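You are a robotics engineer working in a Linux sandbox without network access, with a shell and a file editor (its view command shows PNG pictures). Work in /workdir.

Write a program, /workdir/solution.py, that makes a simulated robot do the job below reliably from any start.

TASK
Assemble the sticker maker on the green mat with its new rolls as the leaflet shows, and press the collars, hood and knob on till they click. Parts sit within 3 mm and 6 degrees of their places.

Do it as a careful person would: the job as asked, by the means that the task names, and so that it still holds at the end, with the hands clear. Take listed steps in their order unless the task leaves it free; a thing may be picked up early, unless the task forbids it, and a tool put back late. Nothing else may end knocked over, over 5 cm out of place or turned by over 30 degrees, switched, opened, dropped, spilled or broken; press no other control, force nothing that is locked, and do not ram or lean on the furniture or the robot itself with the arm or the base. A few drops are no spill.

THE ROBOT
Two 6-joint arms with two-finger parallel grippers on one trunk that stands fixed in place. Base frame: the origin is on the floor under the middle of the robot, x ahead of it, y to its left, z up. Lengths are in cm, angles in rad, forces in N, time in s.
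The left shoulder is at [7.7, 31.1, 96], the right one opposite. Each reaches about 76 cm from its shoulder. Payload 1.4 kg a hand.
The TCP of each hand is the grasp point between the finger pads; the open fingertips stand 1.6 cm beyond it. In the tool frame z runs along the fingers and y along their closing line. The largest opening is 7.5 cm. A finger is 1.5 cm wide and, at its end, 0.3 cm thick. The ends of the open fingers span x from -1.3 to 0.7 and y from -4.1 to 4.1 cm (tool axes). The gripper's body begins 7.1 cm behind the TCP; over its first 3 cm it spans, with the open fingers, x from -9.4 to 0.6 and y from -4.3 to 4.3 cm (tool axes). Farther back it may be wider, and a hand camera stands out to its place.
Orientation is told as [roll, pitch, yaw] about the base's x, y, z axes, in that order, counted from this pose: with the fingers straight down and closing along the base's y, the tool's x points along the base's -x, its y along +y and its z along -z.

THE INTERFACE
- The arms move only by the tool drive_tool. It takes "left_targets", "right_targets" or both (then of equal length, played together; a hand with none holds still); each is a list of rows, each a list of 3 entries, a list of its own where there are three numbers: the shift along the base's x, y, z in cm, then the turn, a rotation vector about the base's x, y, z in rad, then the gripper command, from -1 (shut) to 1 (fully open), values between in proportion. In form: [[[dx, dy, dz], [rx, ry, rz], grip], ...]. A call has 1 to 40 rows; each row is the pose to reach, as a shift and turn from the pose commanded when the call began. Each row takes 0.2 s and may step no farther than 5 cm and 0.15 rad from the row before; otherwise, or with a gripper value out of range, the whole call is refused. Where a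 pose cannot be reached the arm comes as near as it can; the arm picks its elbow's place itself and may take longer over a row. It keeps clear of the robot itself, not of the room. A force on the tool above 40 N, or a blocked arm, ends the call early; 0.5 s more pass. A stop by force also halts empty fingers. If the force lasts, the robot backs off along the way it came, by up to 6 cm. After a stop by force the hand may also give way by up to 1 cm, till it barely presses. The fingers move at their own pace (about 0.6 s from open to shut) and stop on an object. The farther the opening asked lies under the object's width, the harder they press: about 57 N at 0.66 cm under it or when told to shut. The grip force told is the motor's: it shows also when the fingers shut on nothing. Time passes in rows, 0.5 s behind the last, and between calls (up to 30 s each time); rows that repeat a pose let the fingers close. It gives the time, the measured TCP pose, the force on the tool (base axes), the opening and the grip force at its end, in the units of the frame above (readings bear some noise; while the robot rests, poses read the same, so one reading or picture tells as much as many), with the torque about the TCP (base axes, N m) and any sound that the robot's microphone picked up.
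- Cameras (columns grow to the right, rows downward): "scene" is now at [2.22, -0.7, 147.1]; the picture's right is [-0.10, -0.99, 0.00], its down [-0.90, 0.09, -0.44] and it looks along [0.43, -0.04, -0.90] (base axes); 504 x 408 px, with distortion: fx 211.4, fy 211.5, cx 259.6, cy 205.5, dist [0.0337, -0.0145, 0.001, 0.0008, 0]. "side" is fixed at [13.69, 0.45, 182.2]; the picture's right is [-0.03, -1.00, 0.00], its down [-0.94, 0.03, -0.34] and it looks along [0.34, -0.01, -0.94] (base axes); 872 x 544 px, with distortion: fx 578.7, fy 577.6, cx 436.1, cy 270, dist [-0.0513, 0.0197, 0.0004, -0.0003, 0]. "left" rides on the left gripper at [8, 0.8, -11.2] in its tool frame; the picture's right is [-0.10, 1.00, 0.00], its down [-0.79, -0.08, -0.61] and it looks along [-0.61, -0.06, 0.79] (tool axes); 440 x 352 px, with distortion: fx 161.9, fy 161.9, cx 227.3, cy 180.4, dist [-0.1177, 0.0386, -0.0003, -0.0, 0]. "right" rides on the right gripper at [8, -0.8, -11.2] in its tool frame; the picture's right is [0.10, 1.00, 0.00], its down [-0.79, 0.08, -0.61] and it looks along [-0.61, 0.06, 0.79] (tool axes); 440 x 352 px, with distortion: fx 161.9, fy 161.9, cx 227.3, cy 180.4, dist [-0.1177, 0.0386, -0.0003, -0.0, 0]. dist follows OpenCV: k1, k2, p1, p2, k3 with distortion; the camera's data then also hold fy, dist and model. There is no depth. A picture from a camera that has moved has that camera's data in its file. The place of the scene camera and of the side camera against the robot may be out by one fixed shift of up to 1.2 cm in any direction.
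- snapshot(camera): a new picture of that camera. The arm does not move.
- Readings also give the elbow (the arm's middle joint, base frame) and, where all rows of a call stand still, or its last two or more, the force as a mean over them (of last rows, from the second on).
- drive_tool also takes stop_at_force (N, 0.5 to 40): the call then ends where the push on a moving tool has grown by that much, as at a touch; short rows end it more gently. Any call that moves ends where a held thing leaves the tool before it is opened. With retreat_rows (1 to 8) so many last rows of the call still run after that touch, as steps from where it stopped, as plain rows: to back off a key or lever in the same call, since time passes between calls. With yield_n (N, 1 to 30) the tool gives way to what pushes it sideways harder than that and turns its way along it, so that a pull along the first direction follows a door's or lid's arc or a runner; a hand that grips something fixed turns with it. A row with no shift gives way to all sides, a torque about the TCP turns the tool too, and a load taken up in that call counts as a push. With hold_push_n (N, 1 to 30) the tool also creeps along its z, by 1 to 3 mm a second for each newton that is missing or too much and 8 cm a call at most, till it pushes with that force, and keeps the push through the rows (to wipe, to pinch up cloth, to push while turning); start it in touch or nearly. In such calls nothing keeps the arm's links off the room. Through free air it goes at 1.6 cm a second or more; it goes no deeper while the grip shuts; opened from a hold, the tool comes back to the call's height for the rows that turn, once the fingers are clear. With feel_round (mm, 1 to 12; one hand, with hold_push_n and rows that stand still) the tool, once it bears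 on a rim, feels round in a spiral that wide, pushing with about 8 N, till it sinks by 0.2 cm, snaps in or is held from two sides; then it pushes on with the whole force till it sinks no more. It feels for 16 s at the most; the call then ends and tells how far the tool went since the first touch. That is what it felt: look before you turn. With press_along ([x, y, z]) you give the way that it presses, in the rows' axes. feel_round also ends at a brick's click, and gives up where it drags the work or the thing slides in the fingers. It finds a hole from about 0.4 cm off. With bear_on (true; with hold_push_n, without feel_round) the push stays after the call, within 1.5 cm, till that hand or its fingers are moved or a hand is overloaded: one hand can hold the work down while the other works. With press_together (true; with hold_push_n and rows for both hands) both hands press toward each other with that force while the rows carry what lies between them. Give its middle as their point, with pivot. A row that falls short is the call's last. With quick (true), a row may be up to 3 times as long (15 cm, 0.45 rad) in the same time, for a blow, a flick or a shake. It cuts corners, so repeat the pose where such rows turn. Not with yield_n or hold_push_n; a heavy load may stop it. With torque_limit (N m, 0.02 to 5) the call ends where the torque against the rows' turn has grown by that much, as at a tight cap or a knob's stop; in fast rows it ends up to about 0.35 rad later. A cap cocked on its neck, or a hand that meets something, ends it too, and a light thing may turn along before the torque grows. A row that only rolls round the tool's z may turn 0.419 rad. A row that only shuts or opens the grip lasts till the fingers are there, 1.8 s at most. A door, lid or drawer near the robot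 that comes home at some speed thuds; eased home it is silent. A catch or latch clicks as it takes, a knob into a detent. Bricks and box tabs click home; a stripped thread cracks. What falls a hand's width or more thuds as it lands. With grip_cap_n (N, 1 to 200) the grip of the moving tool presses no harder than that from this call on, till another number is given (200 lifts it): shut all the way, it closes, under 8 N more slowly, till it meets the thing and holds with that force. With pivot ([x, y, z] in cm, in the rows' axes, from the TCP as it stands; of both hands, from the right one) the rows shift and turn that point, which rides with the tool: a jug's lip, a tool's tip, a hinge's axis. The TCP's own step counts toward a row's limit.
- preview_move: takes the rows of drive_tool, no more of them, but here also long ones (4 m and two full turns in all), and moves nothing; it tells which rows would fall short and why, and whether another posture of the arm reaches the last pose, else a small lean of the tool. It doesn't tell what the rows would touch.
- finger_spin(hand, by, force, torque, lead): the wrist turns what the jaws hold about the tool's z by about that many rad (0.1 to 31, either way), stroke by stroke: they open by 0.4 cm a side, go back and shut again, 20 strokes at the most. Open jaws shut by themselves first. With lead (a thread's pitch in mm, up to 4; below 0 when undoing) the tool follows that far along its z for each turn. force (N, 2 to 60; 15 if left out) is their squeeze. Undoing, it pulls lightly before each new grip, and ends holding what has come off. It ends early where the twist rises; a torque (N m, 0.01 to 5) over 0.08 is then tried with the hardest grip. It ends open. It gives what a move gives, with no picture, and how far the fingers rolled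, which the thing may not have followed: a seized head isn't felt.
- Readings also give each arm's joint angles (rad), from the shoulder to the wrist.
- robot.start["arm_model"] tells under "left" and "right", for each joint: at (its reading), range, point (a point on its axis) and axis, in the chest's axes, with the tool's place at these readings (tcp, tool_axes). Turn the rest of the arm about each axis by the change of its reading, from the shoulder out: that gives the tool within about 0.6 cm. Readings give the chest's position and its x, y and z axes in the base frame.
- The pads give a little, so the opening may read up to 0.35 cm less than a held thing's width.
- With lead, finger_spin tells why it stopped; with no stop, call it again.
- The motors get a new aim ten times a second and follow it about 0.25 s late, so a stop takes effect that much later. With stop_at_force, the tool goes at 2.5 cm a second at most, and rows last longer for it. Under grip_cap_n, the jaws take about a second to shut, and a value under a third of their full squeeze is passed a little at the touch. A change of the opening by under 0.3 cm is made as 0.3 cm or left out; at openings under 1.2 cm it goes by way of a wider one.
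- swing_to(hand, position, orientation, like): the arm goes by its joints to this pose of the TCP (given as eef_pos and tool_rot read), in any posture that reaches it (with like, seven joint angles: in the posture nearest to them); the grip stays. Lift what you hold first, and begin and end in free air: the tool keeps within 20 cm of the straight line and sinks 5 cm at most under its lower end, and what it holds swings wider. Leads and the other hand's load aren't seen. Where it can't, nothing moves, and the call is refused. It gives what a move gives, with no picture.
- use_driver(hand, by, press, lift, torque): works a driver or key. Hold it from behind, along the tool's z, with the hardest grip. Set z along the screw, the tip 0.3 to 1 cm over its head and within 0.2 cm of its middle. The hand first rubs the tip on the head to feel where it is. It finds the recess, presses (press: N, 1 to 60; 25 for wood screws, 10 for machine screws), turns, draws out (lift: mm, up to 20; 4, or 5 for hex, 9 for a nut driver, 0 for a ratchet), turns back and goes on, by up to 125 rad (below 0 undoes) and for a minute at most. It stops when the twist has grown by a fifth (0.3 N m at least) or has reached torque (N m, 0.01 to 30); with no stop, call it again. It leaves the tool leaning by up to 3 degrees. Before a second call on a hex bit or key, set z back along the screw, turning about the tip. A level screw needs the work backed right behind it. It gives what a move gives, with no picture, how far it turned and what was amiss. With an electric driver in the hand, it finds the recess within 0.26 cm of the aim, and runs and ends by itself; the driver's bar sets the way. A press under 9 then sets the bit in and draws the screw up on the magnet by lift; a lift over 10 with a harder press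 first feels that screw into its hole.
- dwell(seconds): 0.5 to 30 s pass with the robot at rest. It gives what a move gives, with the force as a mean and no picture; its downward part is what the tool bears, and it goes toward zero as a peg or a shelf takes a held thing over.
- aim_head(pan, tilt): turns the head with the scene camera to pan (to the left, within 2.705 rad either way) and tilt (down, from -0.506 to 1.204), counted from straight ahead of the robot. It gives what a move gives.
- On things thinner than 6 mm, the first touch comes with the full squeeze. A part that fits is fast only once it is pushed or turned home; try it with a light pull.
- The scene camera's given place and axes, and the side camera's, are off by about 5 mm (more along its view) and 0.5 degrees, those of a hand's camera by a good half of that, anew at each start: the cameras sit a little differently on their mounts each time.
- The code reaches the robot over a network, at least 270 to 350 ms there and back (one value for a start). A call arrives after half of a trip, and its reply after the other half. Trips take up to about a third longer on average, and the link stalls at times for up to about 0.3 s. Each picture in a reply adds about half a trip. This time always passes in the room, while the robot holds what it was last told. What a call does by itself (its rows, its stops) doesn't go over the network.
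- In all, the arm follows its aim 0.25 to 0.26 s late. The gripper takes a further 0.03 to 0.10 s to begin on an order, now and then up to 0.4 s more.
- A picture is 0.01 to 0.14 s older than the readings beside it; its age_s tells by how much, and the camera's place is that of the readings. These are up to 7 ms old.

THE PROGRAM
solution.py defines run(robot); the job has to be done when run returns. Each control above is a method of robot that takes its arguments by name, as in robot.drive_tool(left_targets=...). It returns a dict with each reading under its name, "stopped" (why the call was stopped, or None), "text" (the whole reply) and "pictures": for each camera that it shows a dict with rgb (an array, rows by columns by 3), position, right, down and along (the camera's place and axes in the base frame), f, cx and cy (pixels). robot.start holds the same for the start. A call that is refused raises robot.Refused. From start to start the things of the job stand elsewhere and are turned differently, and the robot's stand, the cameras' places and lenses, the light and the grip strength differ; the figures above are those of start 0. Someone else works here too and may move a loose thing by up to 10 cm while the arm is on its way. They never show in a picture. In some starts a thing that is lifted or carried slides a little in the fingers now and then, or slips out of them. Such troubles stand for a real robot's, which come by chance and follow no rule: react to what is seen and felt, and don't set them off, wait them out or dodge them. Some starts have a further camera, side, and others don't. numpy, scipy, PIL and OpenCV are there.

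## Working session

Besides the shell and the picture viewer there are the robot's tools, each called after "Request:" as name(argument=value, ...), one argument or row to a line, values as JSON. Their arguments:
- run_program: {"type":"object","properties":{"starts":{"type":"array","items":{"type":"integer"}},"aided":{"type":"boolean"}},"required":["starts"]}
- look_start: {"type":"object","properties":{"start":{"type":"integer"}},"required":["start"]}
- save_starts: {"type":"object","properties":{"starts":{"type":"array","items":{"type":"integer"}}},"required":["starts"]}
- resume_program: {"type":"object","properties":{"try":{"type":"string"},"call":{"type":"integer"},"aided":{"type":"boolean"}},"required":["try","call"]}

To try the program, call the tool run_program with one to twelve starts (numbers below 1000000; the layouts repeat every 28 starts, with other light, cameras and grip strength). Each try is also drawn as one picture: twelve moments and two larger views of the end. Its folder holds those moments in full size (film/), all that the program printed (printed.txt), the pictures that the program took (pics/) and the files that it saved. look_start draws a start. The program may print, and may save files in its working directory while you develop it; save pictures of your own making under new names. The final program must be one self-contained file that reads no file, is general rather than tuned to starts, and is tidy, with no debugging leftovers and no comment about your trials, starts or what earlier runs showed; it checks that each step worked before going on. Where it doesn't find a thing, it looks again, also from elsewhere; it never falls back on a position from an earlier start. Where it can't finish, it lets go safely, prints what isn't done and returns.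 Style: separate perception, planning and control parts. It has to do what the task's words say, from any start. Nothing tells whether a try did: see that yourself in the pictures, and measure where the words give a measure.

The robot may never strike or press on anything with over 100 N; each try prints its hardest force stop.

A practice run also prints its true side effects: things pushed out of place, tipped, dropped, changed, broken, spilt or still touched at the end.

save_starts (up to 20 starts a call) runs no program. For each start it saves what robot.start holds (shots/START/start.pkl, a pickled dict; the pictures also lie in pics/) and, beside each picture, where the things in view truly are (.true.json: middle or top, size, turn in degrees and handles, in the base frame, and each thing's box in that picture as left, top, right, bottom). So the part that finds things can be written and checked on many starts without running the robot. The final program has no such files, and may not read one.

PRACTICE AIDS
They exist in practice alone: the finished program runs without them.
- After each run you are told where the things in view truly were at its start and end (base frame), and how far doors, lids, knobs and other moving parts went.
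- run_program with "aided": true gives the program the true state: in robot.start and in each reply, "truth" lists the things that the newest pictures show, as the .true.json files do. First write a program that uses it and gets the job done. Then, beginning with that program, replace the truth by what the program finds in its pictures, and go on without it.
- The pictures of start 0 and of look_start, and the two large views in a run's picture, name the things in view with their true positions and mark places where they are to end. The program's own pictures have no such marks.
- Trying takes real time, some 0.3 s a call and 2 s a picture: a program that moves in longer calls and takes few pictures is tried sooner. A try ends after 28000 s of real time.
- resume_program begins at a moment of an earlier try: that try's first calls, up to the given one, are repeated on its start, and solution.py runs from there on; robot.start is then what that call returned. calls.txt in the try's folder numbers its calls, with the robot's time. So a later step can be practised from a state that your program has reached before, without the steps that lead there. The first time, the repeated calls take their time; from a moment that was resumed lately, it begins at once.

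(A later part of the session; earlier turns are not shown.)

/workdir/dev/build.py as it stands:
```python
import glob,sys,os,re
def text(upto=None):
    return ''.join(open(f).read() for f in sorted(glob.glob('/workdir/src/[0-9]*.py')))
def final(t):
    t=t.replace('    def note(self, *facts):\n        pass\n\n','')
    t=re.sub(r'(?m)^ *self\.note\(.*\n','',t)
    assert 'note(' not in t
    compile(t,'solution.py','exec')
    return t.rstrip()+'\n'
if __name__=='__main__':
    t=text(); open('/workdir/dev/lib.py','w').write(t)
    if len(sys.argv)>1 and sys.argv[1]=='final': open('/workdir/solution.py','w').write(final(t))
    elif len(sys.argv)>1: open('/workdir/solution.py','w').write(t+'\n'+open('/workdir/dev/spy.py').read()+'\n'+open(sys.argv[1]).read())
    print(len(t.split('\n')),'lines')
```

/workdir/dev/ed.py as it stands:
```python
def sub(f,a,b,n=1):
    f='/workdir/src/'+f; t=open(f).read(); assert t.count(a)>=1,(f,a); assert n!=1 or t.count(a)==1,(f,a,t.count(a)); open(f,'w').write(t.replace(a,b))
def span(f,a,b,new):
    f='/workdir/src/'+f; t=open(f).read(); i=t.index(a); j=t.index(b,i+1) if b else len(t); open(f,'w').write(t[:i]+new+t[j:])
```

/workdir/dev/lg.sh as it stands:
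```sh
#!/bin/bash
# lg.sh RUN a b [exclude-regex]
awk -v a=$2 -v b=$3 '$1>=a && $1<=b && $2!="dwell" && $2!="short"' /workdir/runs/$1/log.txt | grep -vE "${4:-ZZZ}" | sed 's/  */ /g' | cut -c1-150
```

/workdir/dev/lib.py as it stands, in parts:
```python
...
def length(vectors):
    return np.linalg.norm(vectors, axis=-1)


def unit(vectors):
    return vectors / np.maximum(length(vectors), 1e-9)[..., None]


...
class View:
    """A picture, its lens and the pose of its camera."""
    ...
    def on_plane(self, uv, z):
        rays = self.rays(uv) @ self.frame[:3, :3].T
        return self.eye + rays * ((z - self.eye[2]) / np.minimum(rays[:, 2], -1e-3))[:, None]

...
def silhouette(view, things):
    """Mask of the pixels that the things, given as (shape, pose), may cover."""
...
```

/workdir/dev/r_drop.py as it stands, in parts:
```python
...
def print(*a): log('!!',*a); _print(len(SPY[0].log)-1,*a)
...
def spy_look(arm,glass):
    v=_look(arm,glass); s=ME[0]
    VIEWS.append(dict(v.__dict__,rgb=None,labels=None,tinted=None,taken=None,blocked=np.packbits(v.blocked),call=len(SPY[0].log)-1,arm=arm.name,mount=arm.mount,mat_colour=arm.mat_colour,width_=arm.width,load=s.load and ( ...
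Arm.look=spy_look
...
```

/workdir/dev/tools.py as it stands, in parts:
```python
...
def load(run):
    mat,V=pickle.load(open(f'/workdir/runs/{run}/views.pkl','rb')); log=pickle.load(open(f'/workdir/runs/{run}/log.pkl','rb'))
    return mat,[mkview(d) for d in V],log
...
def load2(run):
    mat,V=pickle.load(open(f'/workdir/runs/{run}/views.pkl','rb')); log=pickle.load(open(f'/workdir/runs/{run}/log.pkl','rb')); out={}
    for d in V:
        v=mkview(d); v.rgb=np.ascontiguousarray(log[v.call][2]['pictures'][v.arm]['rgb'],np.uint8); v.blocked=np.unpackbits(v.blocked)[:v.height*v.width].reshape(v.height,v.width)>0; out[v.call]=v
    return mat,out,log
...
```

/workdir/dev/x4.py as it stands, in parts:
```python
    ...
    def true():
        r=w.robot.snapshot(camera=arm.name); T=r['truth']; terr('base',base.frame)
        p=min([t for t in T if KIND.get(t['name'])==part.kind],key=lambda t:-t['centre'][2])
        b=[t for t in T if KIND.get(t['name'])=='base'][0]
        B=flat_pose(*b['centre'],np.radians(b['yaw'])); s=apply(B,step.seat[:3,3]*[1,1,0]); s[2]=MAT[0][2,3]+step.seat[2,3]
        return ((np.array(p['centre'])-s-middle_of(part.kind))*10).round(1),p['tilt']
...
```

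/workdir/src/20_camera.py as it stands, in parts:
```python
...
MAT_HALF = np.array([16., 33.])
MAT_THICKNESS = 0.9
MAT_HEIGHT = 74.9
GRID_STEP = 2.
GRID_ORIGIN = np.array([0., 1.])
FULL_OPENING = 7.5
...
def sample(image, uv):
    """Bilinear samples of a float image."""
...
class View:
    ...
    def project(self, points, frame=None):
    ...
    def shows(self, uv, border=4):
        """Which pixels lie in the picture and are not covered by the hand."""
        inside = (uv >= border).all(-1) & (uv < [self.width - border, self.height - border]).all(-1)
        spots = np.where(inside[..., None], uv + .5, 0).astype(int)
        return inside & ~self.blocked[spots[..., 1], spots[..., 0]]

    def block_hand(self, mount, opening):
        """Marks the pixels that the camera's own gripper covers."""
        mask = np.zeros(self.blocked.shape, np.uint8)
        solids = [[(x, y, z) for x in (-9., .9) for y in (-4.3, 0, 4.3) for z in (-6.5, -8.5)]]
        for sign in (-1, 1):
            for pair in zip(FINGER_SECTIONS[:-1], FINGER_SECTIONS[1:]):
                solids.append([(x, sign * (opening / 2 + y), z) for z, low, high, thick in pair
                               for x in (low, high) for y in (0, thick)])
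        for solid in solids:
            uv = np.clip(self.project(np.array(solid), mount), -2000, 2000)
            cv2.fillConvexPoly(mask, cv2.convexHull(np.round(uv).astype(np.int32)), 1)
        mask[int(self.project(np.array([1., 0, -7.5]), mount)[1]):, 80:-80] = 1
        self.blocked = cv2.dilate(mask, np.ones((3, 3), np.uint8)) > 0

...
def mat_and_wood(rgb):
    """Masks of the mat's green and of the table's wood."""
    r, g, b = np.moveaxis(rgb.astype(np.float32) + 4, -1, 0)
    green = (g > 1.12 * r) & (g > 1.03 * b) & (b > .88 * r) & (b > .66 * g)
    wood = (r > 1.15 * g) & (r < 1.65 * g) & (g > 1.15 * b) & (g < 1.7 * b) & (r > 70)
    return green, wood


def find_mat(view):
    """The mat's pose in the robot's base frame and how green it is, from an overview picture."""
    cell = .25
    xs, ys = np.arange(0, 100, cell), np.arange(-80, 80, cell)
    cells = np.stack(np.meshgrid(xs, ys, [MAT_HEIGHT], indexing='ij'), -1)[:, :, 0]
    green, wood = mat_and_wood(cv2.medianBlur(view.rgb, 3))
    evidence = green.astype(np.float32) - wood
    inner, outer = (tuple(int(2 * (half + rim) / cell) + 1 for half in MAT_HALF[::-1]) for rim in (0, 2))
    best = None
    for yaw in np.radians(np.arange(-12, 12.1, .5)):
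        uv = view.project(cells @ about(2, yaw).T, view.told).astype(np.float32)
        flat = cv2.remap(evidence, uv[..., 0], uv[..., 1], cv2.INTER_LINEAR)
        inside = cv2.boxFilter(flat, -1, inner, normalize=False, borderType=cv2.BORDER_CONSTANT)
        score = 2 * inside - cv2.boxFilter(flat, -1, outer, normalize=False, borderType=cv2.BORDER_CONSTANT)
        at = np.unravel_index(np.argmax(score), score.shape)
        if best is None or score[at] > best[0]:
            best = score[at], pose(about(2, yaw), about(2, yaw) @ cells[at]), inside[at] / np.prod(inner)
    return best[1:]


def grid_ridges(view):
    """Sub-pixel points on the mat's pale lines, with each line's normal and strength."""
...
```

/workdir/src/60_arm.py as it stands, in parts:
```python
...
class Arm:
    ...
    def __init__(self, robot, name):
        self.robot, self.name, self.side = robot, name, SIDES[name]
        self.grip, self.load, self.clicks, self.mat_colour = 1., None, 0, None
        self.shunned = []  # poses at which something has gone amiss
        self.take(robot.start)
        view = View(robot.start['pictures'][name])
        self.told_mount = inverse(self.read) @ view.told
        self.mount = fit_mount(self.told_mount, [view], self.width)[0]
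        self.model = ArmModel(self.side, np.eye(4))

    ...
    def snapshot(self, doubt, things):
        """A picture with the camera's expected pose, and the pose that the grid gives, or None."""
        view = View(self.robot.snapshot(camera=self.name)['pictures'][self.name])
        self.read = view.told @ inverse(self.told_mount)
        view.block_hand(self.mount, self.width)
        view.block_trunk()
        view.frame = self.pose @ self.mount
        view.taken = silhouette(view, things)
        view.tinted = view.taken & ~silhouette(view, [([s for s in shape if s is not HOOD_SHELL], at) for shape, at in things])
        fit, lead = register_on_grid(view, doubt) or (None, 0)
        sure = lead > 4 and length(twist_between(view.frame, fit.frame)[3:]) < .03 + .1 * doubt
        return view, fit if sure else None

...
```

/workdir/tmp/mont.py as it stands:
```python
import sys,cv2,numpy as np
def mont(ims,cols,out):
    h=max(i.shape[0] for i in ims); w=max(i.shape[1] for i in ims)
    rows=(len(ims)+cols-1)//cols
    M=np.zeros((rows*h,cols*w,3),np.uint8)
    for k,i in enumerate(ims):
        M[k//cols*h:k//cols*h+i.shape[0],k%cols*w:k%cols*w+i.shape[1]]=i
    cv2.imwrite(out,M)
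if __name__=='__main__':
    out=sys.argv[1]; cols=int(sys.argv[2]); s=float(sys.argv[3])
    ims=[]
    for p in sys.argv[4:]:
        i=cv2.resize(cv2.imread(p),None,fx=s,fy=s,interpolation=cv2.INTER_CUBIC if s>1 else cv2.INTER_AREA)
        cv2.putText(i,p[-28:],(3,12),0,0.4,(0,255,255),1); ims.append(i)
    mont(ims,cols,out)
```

```bash
cd /workdir/dev; sed -n 158,170p ../src/20_camera.py; grep -n "mat_and_wood" ../src/*.py | cut -c1-120; cat > ta.py <<'EOF'
from tools import *
mat,V,log=load2('046_start53')
ims=[]
cs=[c for c in V if V[c].arm=='left'][:3]+[110,114,122]
for c in cs:
    v=V[c]; v.tinted=np.zeros_like(v.blocked); v.taken=v.tinted
    g,w=mat_and_wood(cv2.medianBlur(v.rgb,7)); im=v.rgb[...,::-1].copy(); im[g]=im[g]//2+np.uint8([120,0,0]); ims.append(im)
    print(c,v.mat_colour,len(grid_ridges(v)[0]),g.sum(),v.rgb[60,240],v.rgb[100,220])
cv2.imwrite('/workdir/tmp/a.png',np.vstack([np.hstack(ims[i:i+3]) for i in (0,3)]))
import collections
out=[]
for d in sorted(glob.glob('/workdir/runs/04[2-6]_*')):
    m,W=pickle.load(open(d+'/views.pkl','rb'))
    for a in ('left','right'):
        X=[w for w in W if w['arm']==a]
        if X: mc=np.median([w['mat_colour'] for w in X[:7]],0); out.append((np.log(mc[0]/mc[1]),np.log(mc[2]/mc[1]),mc[1],np.mean([w['on_grid'] for w in X]),d[-11:],a))
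out.sort()
for o in out[:5]+out[-10:]: print('%.2f %.2f %.0f %.2f'%o[:4],*o[4:])
print(np.percentile([o[1] for o in out],[0,5,50,95,100]),np.percentile([o[2] for o in out],[0,5,50,95,100]),sorted([round(float(o[3]),2) for o in out])[:10])
EOF
python ta.py
```

```text
                                 jac.T @ (weight * miss) - prior @ twist)
    return twisted(told, twist), np.median(abs(miss))


# ---- The mat and its grid ----

def mat_and_wood(rgb):
    """Masks of the mat's green and of the table's wood."""
    r, g, b = np.moveaxis(rgb.astype(np.float32) + 4, -1, 0)
    green = (g > 1.12 * r) & (g > 1.03 * b) & (b > .88 * r) & (b > .66 * g)
    wood = (r > 1.15 * g) & (r < 1.65 * g) & (g > 1.15 * b) & (g < 1.7 * b) & (r > 70)
    return green, wood

../src/20_camera.py:164:def mat_and_wood(rgb):
../src/20_camera.py:177:    green, wood = mat_and_wood(cv2.medianBlur(view.rgb, 3))
../src/20_camera.py:195:    green = (mat_and_wood(smooth)[0] | view.tinted & (smooth[..., 0] < 1.35 * smooth[..., 1]) & 
../src/20_camera.py:258:    green, wood = (mask[rows, columns] for mask in mat_and_wood(cv2.medianBlur(view.rgb, 3)))
../src/60_arm.py:264:        green = mat_and_wood(cv2.medianBlur(view.rgb, 3))[0] & ~view.blocked
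7 [ 90. 125. 100.] 0 0 [199 125  81] [60 66 48]
11 [ 90. 125. 100.] 0 0 [52 55 41] [ 99 109  78]
15 [ 90. 125. 100.] 0 0 [ 99 107  76] [48 34 27]
110 [ 90. 125. 100.] 0 0 [ 91 101  73] [ 94 104  76]
114 [ 90. 125. 100.] 0 0 [ 90 102  73] [ 91 104  74]
122 [ 90. 125. 100.] 0 0 [107 114  84] [ 93 104  76]
-0.39 -0.17 100 0.99 045_start45 left
-0.38 -0.14 102 1.00 043_start22 right
-0.36 -0.17 105 1.00 044_start37 left
-0.36 -0.13 117 1.00 046_start57 right
-0.35 -0.19 134 1.00 046_start52 left
-0.26 -0.21 100 1.00 046_start50 left
-0.26 -0.23 118 1.00 043_start19 left
-0.26 -0.19 114 1.00 042_start16 left
-0.26 -0.24 158 0.94 042_start25 right
-0.26 -0.23 106 1.00 043_start19 right
-0.25 -0.23 121 1.00 044_start36 right
-0.25 -0.18 113 1.00 043_start16 left
-0.25 -0.25 101 0.99 044_start34 left
-0.24 -0.20 106 0.98 045_start41 right
-0.24 -0.22 112 1.00 /042_start4 right
[-0.32 -0.25 -0.2  -0.14 -0.13] [ 78.   96.  110.  132.6 158. ] [0.0, 0.91, 0.93, 0.94, 0.95, 0.96, 0.97, 0.97, 0.98, 0.98]
```

View /workdir/tmp/a.png

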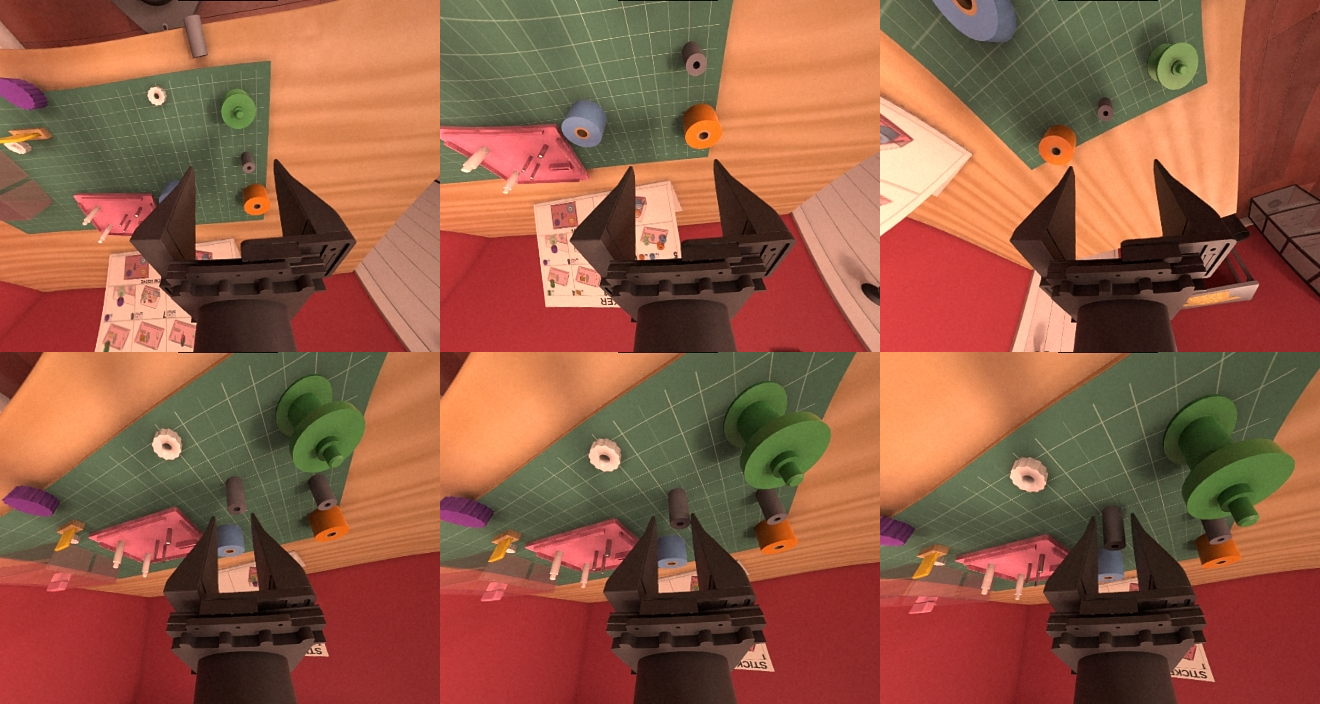

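Request:
save_starts(
  starts=[1000,1001,1002,1003,1004,1005,1006,1007,1008,1009,1010,1011,1012,1013,1014,1015,1016,1017,1018,1019],
)

```text
shots/1000: start.pkl, pics/000_scene.true.json, pics/000_right.true.json, pics/000_left.true.json, pics/000_side.true.json
shots/1001: start.pkl, pics/000_scene.true.json, pics/000_right.true.json, pics/000_left.true.json, pics/000_side.true.json
shots/1002: start.pkl, pics/000_scene.true.json, pics/000_right.true.json, pics/000_left.true.json, pics/000_side.true.json
shots/1003: start.pkl, pics/000_scene.true.json, pics/000_right.true.json, pics/000_left.true.json, pics/000_side.true.json
shots/1004: start.pkl, pics/000_scene.true.json, pics/000_right.true.json, pics/000_left.true.json, pics/000_side.true.json
shots/1005: start.pkl, pics/000_scene.true.json, pics/000_right.true.json, pics/000_left.true.json, pics/000_side.true.json
shots/1006: start.pkl, pics/000_scene.true.json, pics/000_right.true.json, pics/000_left.true.json, pics/000_side.true.json
shots/1007: start.pkl, pics/000_scene.true.json, pics/000_right.true.json, pics/000_left.true.json, pics/000_side.true.json
shots/1008: start.pkl, pics/000_scene.true.json, pics/000_right.true.json, pics/000_left.true.json, pics/000_side.true.json
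shots/1009: start.pkl, pics/000_scene.true.json, pics/000_right.true.json, pics/000_left.true.json, pics/000_side.true.json
shots/1010: start.pkl, pics/000_scene.true.json, pics/000_right.true.json, pics/000_left.true.json, pics/000_side.true.json
shots/1011: start.pkl, pics/000_scene.true.json, pics/000_right.true.json, pics/000_left.true.json, pics/000_side.true.json
shots/1012: start.pkl, pics/000_scene.true.json, pics/000_right.true.json, pics/000_left.true.json, pics/000_side.true.json
shots/1013: start.pkl, pics/000_scene.true.json, pics/000_right.true.json, pics/000_left.true.json, pics/000_side.true.json
shots/1014: start.pkl, pics/000_scene.true.json, pics/000_right.true.json, pics/000_left.true.json, pics/000_side.true.json
shots/1015: start.pkl, pics/000_scene.true.json, pics/000_right.true.json, pics/000_left.true.json, pics/000_side.true.json
shots/1016: start.pkl, pics/000_scene.true.json, pics/000_right.true.json, pics/000_left.true.json, pics/000_side.true.json
shots/1017: start.pkl, pics/000_scene.true.json, pics/000_right.true.json, pics/000_left.true.json, pics/000_side.true.json
shots/1018: start.pkl, pics/000_scene.true.json, pics/000_right.true.json, pics/000_left.true.json, pics/000_side.true.json
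shots/1019: start.pkl, pics/000_scene.true.json, pics/000_right.true.json, pics/000_left.true.json, pics/000_side.true.json
```

```bash
cd /workdir; ls shots | wc -l; ls shots/1000 shots/1000/pics; du -sh shots runs; df -h . | tail -1
```

```text
48
shots/1000:
pics
start.pkl

shots/1000/pics:
000_left.json
000_left.png
000_left.true.json
000_right.json
000_right.png
000_right.true.json
000_scene.json
000_scene.png
000_scene.true.json
000_side.json
000_side.png
000_side.true.json
204M	shots
11G	runs
/dev/vda        252G   13G   69G  15% /
```

Request:
save_starts(
  starts=[1020,1021,1022,1023,1024,1025,1026,1027,1028,1029,1030,1031,1032,1033,1034,1035,1036,1037,1038,1039],
)

```text
shots/1020: start.pkl, pics/000_scene.true.json, pics/000_right.true.json, pics/000_left.true.json, pics/000_side.true.json
shots/1021: start.pkl, pics/000_scene.true.json, pics/000_right.true.json, pics/000_left.true.json, pics/000_side.true.json
shots/1022: start.pkl, pics/000_scene.true.json, pics/000_right.true.json, pics/000_left.true.json, pics/000_side.true.json
shots/1023: start.pkl, pics/000_scene.true.json, pics/000_right.true.json, pics/000_left.true.json, pics/000_side.true.json
shots/1024: start.pkl, pics/000_scene.true.json, pics/000_right.true.json, pics/000_left.true.json, pics/000_side.true.json
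shots/1025: start.pkl, pics/000_scene.true.json, pics/000_right.true.json, pics/000_left.true.json, pics/000_side.true.json
shots/1026: start.pkl, pics/000_scene.true.json, pics/000_right.true.json, pics/000_left.true.json, pics/000_side.true.json
shots/1027: start.pkl, pics/000_scene.true.json, pics/000_right.true.json, pics/000_left.true.json, pics/000_side.true.json
shots/1028: start.pkl, pics/000_scene.true.json, pics/000_right.true.json, pics/000_left.true.json, pics/000_side.true.json
shots/1029: start.pkl, pics/000_scene.true.json, pics/000_right.true.json, pics/000_left.true.json, pics/000_side.true.json
shots/1030: start.pkl, pics/000_scene.true.json, pics/000_right.true.json, pics/000_left.true.json, pics/000_side.true.json
shots/1031: start.pkl, pics/000_scene.true.json, pics/000_right.true.json, pics/000_left.true.json, pics/000_side.true.json
shots/1032: start.pkl, pics/000_scene.true.json, pics/000_right.true.json, pics/000_left.true.json, pics/000_side.true.json
shots/1033: start.pkl, pics/000_scene.true.json, pics/000_right.true.json, pics/000_left.true.json, pics/000_side.true.json
shots/1034: start.pkl, pics/000_scene.true.json, pics/000_right.true.json, pics/000_left.true.json, pics/000_side.true.json
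shots/1035: start.pkl, pics/000_scene.true.json, pics/000_right.true.json, pics/000_left.true.json, pics/000_side.true.json
shots/1036: start.pkl, pics/000_scene.true.json, pics/000_right.true.json, pics/000_left.true.json, pics/000_side.true.json
shots/1037: start.pkl, pics/000_scene.true.json, pics/000_right.true.json, pics/000_left.true.json, pics/000_side.true.json
shots/1038: start.pkl, pics/000_scene.true.json, pics/000_right.true.json, pics/000_left.true.json, pics/000_side.true.json
shots/1039: start.pkl, pics/000_scene.true.json, pics/000_right.true.json, pics/000_left.true.json, pics/000_side.true.json
```

Request:
save_starts(
  starts=[1040,1041,1042,1043,1044,1045,1046,1047,1048,1049,1050,1051,1052,1053,1054,1055,1056,1057,1058,1059],
)

```text
shots/1040: start.pkl, pics/000_scene.true.json, pics/000_right.true.json, pics/000_left.true.json, pics/000_side.true.json
shots/1041: start.pkl, pics/000_scene.true.json, pics/000_right.true.json, pics/000_left.true.json, pics/000_side.true.json
shots/1042: start.pkl, pics/000_scene.true.json, pics/000_right.true.json, pics/000_left.true.json, pics/000_side.true.json
shots/1043: start.pkl, pics/000_scene.true.json, pics/000_right.true.json, pics/000_left.true.json, pics/000_side.true.json
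shots/1044: start.pkl, pics/000_scene.true.json, pics/000_right.true.json, pics/000_left.true.json, pics/000_side.true.json
shots/1045: start.pkl, pics/000_scene.true.json, pics/000_right.true.json, pics/000_left.true.json, pics/000_side.true.json
shots/1046: start.pkl, pics/000_scene.true.json, pics/000_right.true.json, pics/000_left.true.json, pics/000_side.true.json
shots/1047: start.pkl, pics/000_scene.true.json, pics/000_right.true.json, pics/000_left.true.json, pics/000_side.true.json
shots/1048: start.pkl, pics/000_scene.true.json, pics/000_right.true.json, pics/000_left.true.json, pics/000_side.true.json
shots/1049: start.pkl, pics/000_scene.true.json, pics/000_right.true.json, pics/000_left.true.json, pics/000_side.true.json
shots/1050: start.pkl, pics/000_scene.true.json, pics/000_right.true.json, pics/000_left.true.json, pics/000_side.true.json
shots/1051: start.pkl, pics/000_scene.true.json, pics/000_right.true.json, pics/000_left.true.json, pics/000_side.true.json
shots/1052: start.pkl, pics/000_scene.true.json, pics/000_right.true.json, pics/000_left.true.json, pics/000_side.true.json
shots/1053: start.pkl, pics/000_scene.true.json, pics/000_right.true.json, pics/000_left.true.json, pics/000_side.true.json
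shots/1054: start.pkl, pics/000_scene.true.json, pics/000_right.true.json, pics/000_left.true.json, pics/000_side.true.json
shots/1055: start.pkl, pics/000_scene.true.json, pics/000_right.true.json, pics/000_left.true.json, pics/000_side.true.json
shots/1056: start.pkl, pics/000_scene.true.json, pics/000_right.true.json, pics/000_left.true.json, pics/000_side.true.json
shots/1057: start.pkl, pics/000_scene.true.json, pics/000_right.true.json, pics/000_left.true.json, pics/000_side.true.json
shots/1058: start.pkl, pics/000_scene.true.json, pics/000_right.true.json, pics/000_left.true.json, pics/000_side.true.json
shots/1059: start.pkl, pics/000_scene.true.json, pics/000_right.true.json, pics/000_left.true.json, pics/000_side.true.json
```

Request:
save_starts(
  starts=[1060,1061,1062,1063,1064,1065,1066,1067,1068,1069,1070,1071,1072,1073,1074,1075,1076,1077,1078,1079],
)

```text
shots/1060: start.pkl, pics/000_scene.true.json, pics/000_right.true.json, pics/000_left.true.json, pics/000_side.true.json
shots/1061: start.pkl, pics/000_scene.true.json, pics/000_right.true.json, pics/000_left.true.json, pics/000_side.true.json
shots/1062: start.pkl, pics/000_scene.true.json, pics/000_right.true.json, pics/000_left.true.json, pics/000_side.true.json
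shots/1063: start.pkl, pics/000_scene.true.json, pics/000_right.true.json, pics/000_left.true.json, pics/000_side.true.json
shots/1064: start.pkl, pics/000_scene.true.json, pics/000_right.true.json, pics/000_left.true.json, pics/000_side.true.json
shots/1065: start.pkl, pics/000_scene.true.json, pics/000_right.true.json, pics/000_left.true.json, pics/000_side.true.json
shots/1066: start.pkl, pics/000_scene.true.json, pics/000_right.true.json, pics/000_left.true.json, pics/000_side.true.json
shots/1067: start.pkl, pics/000_scene.true.json, pics/000_right.true.json, pics/000_left.true.json, pics/000_side.true.json
shots/1068: start.pkl, pics/000_scene.true.json, pics/000_right.true.json, pics/000_left.true.json, pics/000_side.true.json
shots/1069: start.pkl, pics/000_scene.true.json, pics/000_right.true.json, pics/000_left.true.json, pics/000_side.true.json
shots/1070: start.pkl, pics/000_scene.true.json, pics/000_right.true.json, pics/000_left.true.json, pics/000_side.true.json
shots/1071: start.pkl, pics/000_scene.true.json, pics/000_right.true.json, pics/000_left.true.json, pics/000_side.true.json
shots/1072: start.pkl, pics/000_scene.true.json, pics/000_right.true.json, pics/000_left.true.json, pics/000_side.true.json
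shots/1073: start.pkl, pics/000_scene.true.json, pics/000_right.true.json, pics/000_left.true.json, pics/000_side.true.json
shots/1074: start.pkl, pics/000_scene.true.json, pics/000_right.true.json, pics/000_left.true.json, pics/000_side.true.json
shots/1075: start.pkl, pics/000_scene.true.json, pics/000_right.true.json, pics/000_left.true.json, pics/000_side.true.json
shots/1076: start.pkl, pics/000_scene.true.json, pics/000_right.true.json, pics/000_left.true.json, pics/000_side.true.json
shots/1077: start.pkl, pics/000_scene.true.json, pics/000_right.true.json, pics/000_left.true.json, pics/000_side.true.json
shots/1078: start.pkl, pics/000_scene.true.json, pics/000_right.true.json, pics/000_left.true.json, pics/000_side.true.json
shots/1079: start.pkl, pics/000_scene.true.json, pics/000_right.true.json, pics/000_left.true.json, pics/000_side.true.json
```

Request:
save_starts(
  starts=[1080,1081,1082,1083,1084,1085,1086,1087,1088,1089,1090,1091,1092,1093,1094,1095,1096,1097,1098,1099],
)

```text
shots/1080: start.pkl, pics/000_scene.true.json, pics/000_right.true.json, pics/000_left.true.json, pics/000_side.true.json
shots/1081: start.pkl, pics/000_scene.true.json, pics/000_right.true.json, pics/000_left.true.json, pics/000_side.true.json
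shots/1082: start.pkl, pics/000_scene.true.json, pics/000_right.true.json, pics/000_left.true.json, pics/000_side.true.json
shots/1083: start.pkl, pics/000_scene.true.json, pics/000_right.true.json, pics/000_left.true.json, pics/000_side.true.json
shots/1084: start.pkl, pics/000_scene.true.json, pics/000_right.true.json, pics/000_left.true.json, pics/000_side.true.json
shots/1085: start.pkl, pics/000_scene.true.json, pics/000_right.true.json, pics/000_left.true.json, pics/000_side.true.json
shots/1086: start.pkl, pics/000_scene.true.json, pics/000_right.true.json, pics/000_left.true.json, pics/000_side.true.json
shots/1087: start.pkl, pics/000_scene.true.json, pics/000_right.true.json, pics/000_left.true.json, pics/000_side.true.json
shots/1088: start.pkl, pics/000_scene.true.json, pics/000_right.true.json, pics/000_left.true.json, pics/000_side.true.json
shots/1089: start.pkl, pics/000_scene.true.json, pics/000_right.true.json, pics/000_left.true.json, pics/000_side.true.json
shots/1090: start.pkl, pics/000_scene.true.json, pics/000_right.true.json, pics/000_left.true.json, pics/000_side.true.json
shots/1091: start.pkl, pics/000_scene.true.json, pics/000_right.true.json, pics/000_left.true.json, pics/000_side.true.json
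shots/1092: start.pkl, pics/000_scene.true.json, pics/000_right.true.json, pics/000_left.true.json, pics/000_side.true.json
shots/1093: start.pkl, pics/000_scene.true.json, pics/000_right.true.json, pics/000_left.true.json, pics/000_side.true.json
shots/1094: start.pkl, pics/000_scene.true.json, pics/000_right.true.json, pics/000_left.true.json, pics/000_side.true.json
shots/1095: start.pkl, pics/000_scene.true.json, pics/000_right.true.json, pics/000_left.true.json, pics/000_side.true.json
shots/1096: start.pkl, pics/000_scene.true.json, pics/000_right.true.json, pics/000_left.true.json, pics/000_side.true.json
shots/1097: start.pkl, pics/000_scene.true.json, pics/000_right.true.json, pics/000_left.true.json, pics/000_side.true.json
shots/1098: start.pkl, pics/000_scene.true.json, pics/000_right.true.json, pics/000_left.true.json, pics/000_side.true.json
shots/1099: start.pkl, pics/000_scene.true.json, pics/000_right.true.json, pics/000_left.true.json, pics/000_side.true.json
```

```bash
cd /workdir/dev; cat > t75.py <<'EOF'
from tools import *
def starts():
    for d in sorted(glob.glob('/workdir/shots/*'),key=lambda d:int(os.path.basename(d))):
        yield int(os.path.basename(d)),pickle.load(open(d+'/start.pkl','rb'))
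def stats(p):
    v=View(p); rows,cols=np.mgrid[2:v.height:2,2:v.width:2]; uv=np.c_[cols.ravel(),rows.ravel()]
    P=v.on_plane(uv,74.); sm=cv2.medianBlur(v.rgb,3)[uv[:,1],uv[:,0]].astype(float)+4
    ok=(P[:,0]>26)&(P[:,0]<60)&(abs(P[:,1])<55)
    c=np.log(sm[:,[0,2]]/sm[:,1:2]); w=ok&(c[:,0]-c[:,1]>.35)&(c[:,1]<-.1)&(sm[:,0]>80)
    wood=np.median(sm[w],0)
    g=v.rgb[...,1].astype(np.float32); hp=g-cv2.GaussianBlur(g,(0,0),1.2)
    gm=np.hypot(cv2.Sobel(g,cv2.CV_32F,1,0,ksize=1),cv2.Sobel(g,cv2.CV_32F,0,1,ksize=1)); gb=cv2.GaussianBlur(g,(0,0),2); gm2=np.hypot(cv2.Sobel(gb,cv2.CV_32F,1,0,ksize=1),cv2.Sobel(gb,cv2.CV_32F,0,1,ksize=1))
    return np.log(wood[0]/wood[1]),np.log(wood[2]/wood[1]),wood[1],np.median(abs(hp))*1.48,np.percentile(gm,99)/np.percentile(gm2,99),(v.rgb.max(2)>252).mean()
if __name__=='__main__':
    R={}
    for s,st in starts():
        for cam in ('scene','left','right'): R[s,cam]=stats(st['pictures'][cam])
    for r in ('046_start53',):
        log=pickle.load(open(f'/workdir/runs/{r}/log.pkl','rb'))
        for cam in ('scene','left','right'): R[53,cam]=stats(log[0][2]['pictures'][cam])
    for grp in (('scene',),('left','right')):
        K=[k for k in R if k[1] in grp]; X=np.array([R[k] for k in K]); print(grp,len(K))
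        for j,n in enumerate('r/g b/g bright noise sharp clip'.split()):
            o=np.argsort(X[:,j]); print('  ',n,np.percentile(X[:,j],[0,2,10,50,90,98,100]),' lo',*['%d%s'%(K[i][0],K[i][1][0]) for i in o[:4]],' hi',*['%d%s'%(K[i][0],K[i][1][0]) for i in o[::-1][:4]])
    print(np.array(R[53,'left']))
EOF
python t75.py
```

```text
('scene',) 129
   r/g [0.19 0.24 0.26 0.3  0.35 0.4  0.51]  lo 1022s 1012s 1089s 1030s  hi 1061s 11s 1017s 17s
   b/g [-0.41 -0.4  -0.37 -0.33 -0.28 -0.26 -0.25]  lo 1061s 9s 1017s 17s  hi 1095s 1036s 14s 24s
   bright [103.   109.12 118.6  140.   165.4  179.44 212.  ]  lo 1060s 1061s 11s 1070s  hi 1022s 1066s 1052s 12s
   noise [0.92 0.96 1.08 1.62 2.47 2.68 2.73]  lo 26s 27s 1034s 19s  hi 1016s 53s 1003s 0s
   sharp [1.99 2.06 2.12 2.39 2.65 2.8  2.96]  lo 0s 26s 1034s 19s  hi 1067s 11s 1071s 8s
   clip [0.   0.   0.   0.01 0.09 0.15 0.17]  lo 3s 4s 8s 19s  hi 1s 1081s 1054s 1093s
('left', 'right') 258
   r/g [0.17 0.23 0.27 0.31 0.37 0.41 0.49]  lo 1095l 1074l 1069l 1002l  hi 53r 1061r 53l 1047r
   b/g [-0.42 -0.4  -0.38 -0.33 -0.29 -0.27 -0.21]  lo 1014l 1017r 10l 17r  hi 1098r 53r 1061r 1045l
   bright [100.   109.   121.   146.   177.   195.58 217.  ]  lo 1027l 53l 53r 1034r  hi 1095l 1069l 1066l 12l
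   noise [0.98 1.1  1.22 1.69 2.52 2.85 3.18]  lo 1039r 1082r 1020r 1065r  hi 19l 5r 1030l 1004l
   sharp [1.59 1.67 1.82 2.15 2.59 2.76 2.88]  lo 1046r 1049r 1033r 1032r  hi 22l 1012l 1009r 1011l
   clip [0.   0.   0.   0.   0.08 0.16 0.27]  lo 16r 18r 19r 22r  hi 1095l 1l 12l 18l
[  0.43  -0.28 101.     2.37   2.65   0.07]
```

```bash
cd /workdir/dev; cat > /tmp/e.py <<'EOF'
from ed import *
sub('20_camera.py',"""def mat_and_wood(rgb):
""","""def mat_tint(view, middle, half):
    \"\"\"The mat's colour against its own green, from the greener part of an area of the table; or None.\"\"\"
    points = middle + np.stack(np.meshgrid(*(np.arange(-h, h, .7) for h in half), [0.]), -1).reshape(-1, 3)
    way, uv = unit(points - view.eye), view.project(points)
    shown = view.shows(uv) & (way @ view.frame[:3, 2] > .45) & (way[:, 2] < -.4)
    if shown.sum() < 400:
        return None
    colours = sample(cv2.medianBlur(view.rgb, 3).astype(np.float32) + 1, uv[shown])
    tints = colours / colours[:, 1:2]
    return np.median(tints[tints[:, 0] <= np.percentile(tints[:, 0], 30)], 0)


def mat_and_wood(rgb):
""")
EOF
PYTHONPATH=. python /tmp/e.py; python build.py; cat > ta.py <<'EOF'
from tools import *
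A=[]
for run in ('046_start53','046_start52','045_start41','042_start4','045_start45','046_start50'):
    mat,V,log=load2(run)
    for arm in ('left','right'):
        T=[(mat_tint(v,np.zeros(3),MAT_HALF-3),v.mat_colour) for v in V.values() if v.arm==arm]
        n=len(T); M=np.array([m/m[1] for t,m in T if t is not None]); T=np.array([t for t,m in T if t is not None])
        print(run,arm,n,len(T),'first',T[:3,[0,2]].ravel(),'r',np.percentile(T[:,0],[0,10,50,90,100]),'b',np.percentile(T[:,2],[0,10,50,90,100]),'mask',np.median(M,0)[[0,2]])
from t75 import starts
S=np.array([mat_tint(View(st['pictures']['scene']),np.array([47,0,MAT_HEIGHT]),(22,45)) for s,st in starts()])
print(np.percentile(S,[0,2,10,50,90,98,100],0).T)
EOF
python ta.py
```

```text
2344 lines
046_start53 left 140 135 first [0.9  0.73 0.9  0.73 0.9  0.73] r [0.69 0.9  0.93 0.94 0.94] b [0.47 0.72 0.73 0.73 0.74] mask [0.72 0.8 ]
046_start53 right 82 75 first [0.75 0.8  0.77 0.8  0.76 0.79] r [0.73 0.75 0.78 0.79 0.79] b [0.79 0.8  0.8  0.81 0.81] mask [0.78 0.8 ]
046_start52 left 122 119 first [0.7  0.83 0.7  0.83 0.7  0.83] r [0.69 0.69 0.7  0.71 0.71] b [0.83 0.83 0.83 0.83 0.84] mask [0.7  0.83]
046_start52 right 22 22 first [0.72 0.82 0.75 0.83 0.72 0.82] r [0.71 0.71 0.73 0.79 0.85] b [0.82 0.82 0.82 0.83 0.84] mask [0.72 0.82]
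045_start41 left 99 96 first [0.75 0.82 0.74 0.82 0.74 0.82] r [0.74 0.74 0.75 0.76 0.77] b [0.81 0.81 0.82 0.82 0.82] mask [0.75 0.82]
045_start41 right 61 60 first [0.77 0.82 0.78 0.83 0.78 0.82] r [0.76 0.77 0.78 0.8  0.81] b [0.81 0.82 0.82 0.83 0.83] mask [0.79 0.82]
042_start4 left 84 54 first [0.72 0.83 0.71 0.82 0.71 0.83] r [0.7  0.71 0.72 0.73 0.74] b [0.81 0.82 0.83 0.84 0.84] mask [0.72 0.83]
042_start4 right 79 64 first [0.78 0.8  0.79 0.8  0.78 0.8 ] r [0.76 0.77 0.78 0.8  0.81] b [0.79 0.79 0.8  0.8  0.81] mask [0.79 0.8 ]
045_start45 left 132 114 first [0.68 0.84 0.68 0.84 0.68 0.84] r [0.67 0.68 0.68 0.7  1.08] b [0.83 0.84 0.84 0.84 1.01] mask [0.69 0.84]
045_start45 right 59 54 first [0.7  0.84 0.72 0.85 0.71 0.85] r [0.68 0.69 0.7  0.72 0.92] b [0.83 0.84 0.85 0.85 0.95] mask [0.7  0.84]
046_start50 left 36 26 first [0.77 0.8  0.77 0.8  0.76 0.8 ] r [0.76 0.77 0.77 0.82 0.83] b [0.8  0.8  0.8  0.82 0.82] mask [0.77 0.8 ]
046_start50 right 90 86 first [0.75 0.82 0.78 0.82 0.77 0.82] r [0.74 0.75 0.75 0.78 0.84] b [0.81 0.81 0.81 0.82 0.84] mask [0.76 0.82]
[[0.67 0.69 0.7  0.74 0.77 0.8  0.88]
 [1.   1.   1.   1.   1.   1.   1.  ]
 [0.74 0.77 0.79 0.83 0.87 0.88 0.89]]
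```

```bash
cd /workdir/dev; cat > /tmp/e.py <<'EOF'
from ed import *
sub('20_camera.py',"""MAT_HEIGHT = 74.9
""","""MAT_HEIGHT = 74.9
MAT_TINT = np.array([.74, 1., .82])  # its red, green and blue in neutral light
""")
sub('20_camera.py',"""    def block_hand(self, mount, opening):
""","""    def balance(self, tints):
        \"\"\"Takes out the camera's colour cast, given the tints in which it has shown the mat.\"\"\"
        gains = np.clip(MAT_TINT / np.median(tints or [MAT_TINT], 0), .6, 1.6)
        self.rgb = np.clip(self.rgb * gains + .5, 0, 255).astype(np.uint8)

    def block_hand(self, mount, opening):
""")
span('20_camera.py',"def mat_tint(view","    points = middle","""def mat_tints(view, middle, half):
    \"\"\"The mat's tint, as that of the greener part of an area of the table, in a list that is empty if little shows.\"\"\"
""")
sub('20_camera.py',"""    if shown.sum() < 400:
        return None
""","""    if shown.sum() < 400:
        return []
""")
sub('20_camera.py',"return np.median(tints[tints[:, 0] <= np.percentile(tints[:, 0], 30)], 0)","return [np.median(tints[tints[:, 0] <= np.percentile(tints[:, 0], 30)], 0)]")
sub('20_camera.py',"""    cell = .25
    xs, ys = np.arange(0, 100, cell)""","""    view.balance(mat_tints(view, np.array([47., 0, MAT_HEIGHT]), (22, 45)))
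    cell = .25
    xs, ys = np.arange(0, 100, cell)""")
sub('60_arm.py',"""        self.grip, self.load, self.clicks, self.mat_colour = 1., None, 0, None
""","""        self.grip, self.load, self.clicks = 1., None, 0
        self.mat_colour, self.tints = None, []
""")
sub('60_arm.py',"""        view.taken = silhouette(view, things)
""","""        self.tints += mat_tints(view, np.zeros(3), MAT_HALF - 3)
        view.balance(self.tints)
        view.taken = silhouette(view, things)
""")
EOF
PYTHONPATH=. python /tmp/e.py; python build.py r_full.py; grep -n "def mat_tints" -A11 ../src/20_camera.py | head -5
sed -i "s/v.blocked=np.unpackbits(v.blocked)\[:v.height\*v.width\].reshape(v.height,v.width)>0; out\[v.call\]=v/v.blocked=np.unpackbits(v.blocked)[:v.height*v.width].reshape(v.height,v.width)>0; out[v.call]=v; 'tints' in d and v.balance(d['tints'])/" tools.py
sed -i "s/mat_colour=arm.mat_colour,/mat_colour=arm.mat_colour,tints=[np.median(arm.tints or [MAT_TINT],0)],/" r_full.py r_drop.py; python build.py r_full.py
cat > ta.py <<'EOF'
from tools import *
from t75 import starts
import json
def one(a):
    s,p=a; T=[t for f in glob.glob(f'/workdir/shots/{s}/pics/*.true.json') for t in (lambda j:j if isinstance(j,list) else j.get('things',[]))(json.load(open(f))) if 'board' in t['name']]
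    out=[]
    for g in ((1,1,1),(1.25,1,.85),(.8,1,1.2),(.85,1,.85),(1.2,1,1.2)):
        q=dict(p,rgb=np.clip(p['rgb']*np.array(g),0,255)); m,gr=find_mat(View(q))
        out+=[length(m[:2,3]-T[0]['centre'][:2]) if T else 0,gr]
    return s,np.array(out)
from multiprocessing import Pool
R=Pool(2).map(one,[(s,st['pictures']['scene']) for s,st in starts()])
X=np.array([r[1] for r in R]); print(np.percentile(X,[0,50,95,100],0))
EOF
python ta.py
```

```text
2354 lines
170:def mat_tints(view, middle, half):
171-    """The mat's tint, as that of the greener part of an area of the table, in a list that is empty if little shows."""
172-    points = middle + np.stack(np.meshgrid(*(np.arange(-h, h, .7) for h in half), [0.]), -1).reshape(-1, 3)
173-    way, uv = unit(points - view.eye), view.project(points)
174-    shown = view.shows(uv) & (way @ view.frame[:3, 2] > .45) & (way[:, 2] < -.4)
2354 lines
[[ 0.    0.38  0.    0.38  0.    0.39  0.    0.39  0.    0.38]
 [ 0.74  0.53  0.71  0.54  0.75  0.54  0.75  0.53  0.73  0.54]
 [ 1.6   0.59  1.56  0.59  1.6   0.6   1.6   0.59  1.7   0.6 ]
 [ 2.39  0.65  2.39  0.65  2.39  0.65  2.39  0.65 55.14  0.65]]
```

```bash
cd /workdir/dev; ./lg.sh 046_start54 30 140 "inhand|refit base|touch|peck|press" | cut -c1-130 | head -40
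```

```text
 39 LEG roller left c18.7 w2.0 take y-5 p25 [16.35 24.16] t90 put y-90 p25 [-2. 17.9] t90 relay
 41 refit roller [-0.0 -0.0 -0.0 | 0.0 0.0 -0.1] 0.68 n212 T(-0.9 0.9 0.0 t90/90) 
 43 refit roller [0.0 0.1 -0.0 | 0.0 0.0 -0.1] 0.69 n263 T(-0.9 0.9 0.0 t90/90) 
 46 refit roller [0.0 0.1 -0.0 | 0.0 0.0 -0.1] 0.67 n261 T(-0.9 0.8 0.0 t90/90) 
 46 grasp [0.1 0.5 0.6 | -0.0 -0.1 0.0]
 48 held [-0.2 0.0 -1.1 | 0.1 -0.3 -0.0] [0.0 -0.2 -0.0 | -0.3 0.0 -0.7] 1.88
 51 !! TEST DROP roller [16. 24. 9.]
 52 !! Note: test.
 52 !! Note: the roller slipped out of the fingers.
 72 LEG backing roll left c10.1 w5.0 take y-2 p26 [16.25 18.48] t19 put y-60 p45 [ 0. 16.] t0 relay
 74 refit backing roll [0.0 0.0 -0.1 | 0.1 0.2 -0.0] 0.83 n430 T(-1.2 0.4 -0.2 t19/19) 
 76 refit backing roll [-0.1 -0.1 0.0 | -0.1 0.0 0.0] 0.83 n424 T(-1.1 0.4 -0.2 t19/19) 
 80 refit backing roll [0.0 0.0 0.1 | -0.0 -0.1 0.0] 0.80 n435 T(-1.1 0.4 -0.3 t19/19) 
 80 grasp [-0.8 -1.1 1.6 | 0.1 -0.1 -0.0]
 82 held [-0.0 -0.0 -3.0 | 0.1 -1.5 0.1] [0.0 -0.2 0.0 | 0.2 0.0 -0.2] 4.88
 93 refit backing roll [1.2 -3.9 -0.0 | -0.0 -0.0 -0.0] 0.76 n126 T(-0.8 -0.6 0.0 t0/0) 
 93 LEG roller right c4.7 w2.0 take y50 p15 [-11.76 5.28] t0 put y30 p15 [ 4.57 -1.2 ] t0 
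 96 refit roller [-0.1 0.2 -0.0 | 0.0 0.0 -0.0] 0.77 n68 T(-0.5 -0.9 -0.0 t0/0) 
 98 refit roller [0.1 0.1 0.0 | 0.0 0.0 -0.0] 0.84 n71 T(-0.6 -1.0 -0.0 t0/0) 
 103 refit roller [-0.1 -0.0 -0.0 | 0.0 -0.0 -0.0] 0.83 n75 T(-0.5 -0.9 -0.0 t0/0) 
 104 grasp [0.0 0.1 1.4 | 0.2 -0.3 0.1]
 106 held [-2.2 0.0 -0.5 | -0.0 -0.2 -0.2] [0.0 -0.1 0.0 | 0.0 -0.0 -0.0] 1.84
 131 lowered [1.2 0.4 4.3 | 0.2 -0.5 -0.0]
 136 seated roller [-0.3 0.3 -0.5 | 0.2 0.5 0.0] 0.88 n49 T(-0.5 -0.4 0.4 t0/0) [0.88, 0.9, 0.44, 0.44, 0.39, 0.35]
 136 !! Cannot go on: there is no way to take the roller to its place
 137 !! LEFT ['roller', 'guide', 'spool', 'adhesive roll', 'backing roll', 'collar', 'collar', 'hood', 'knob']
 137 cpu 64
```

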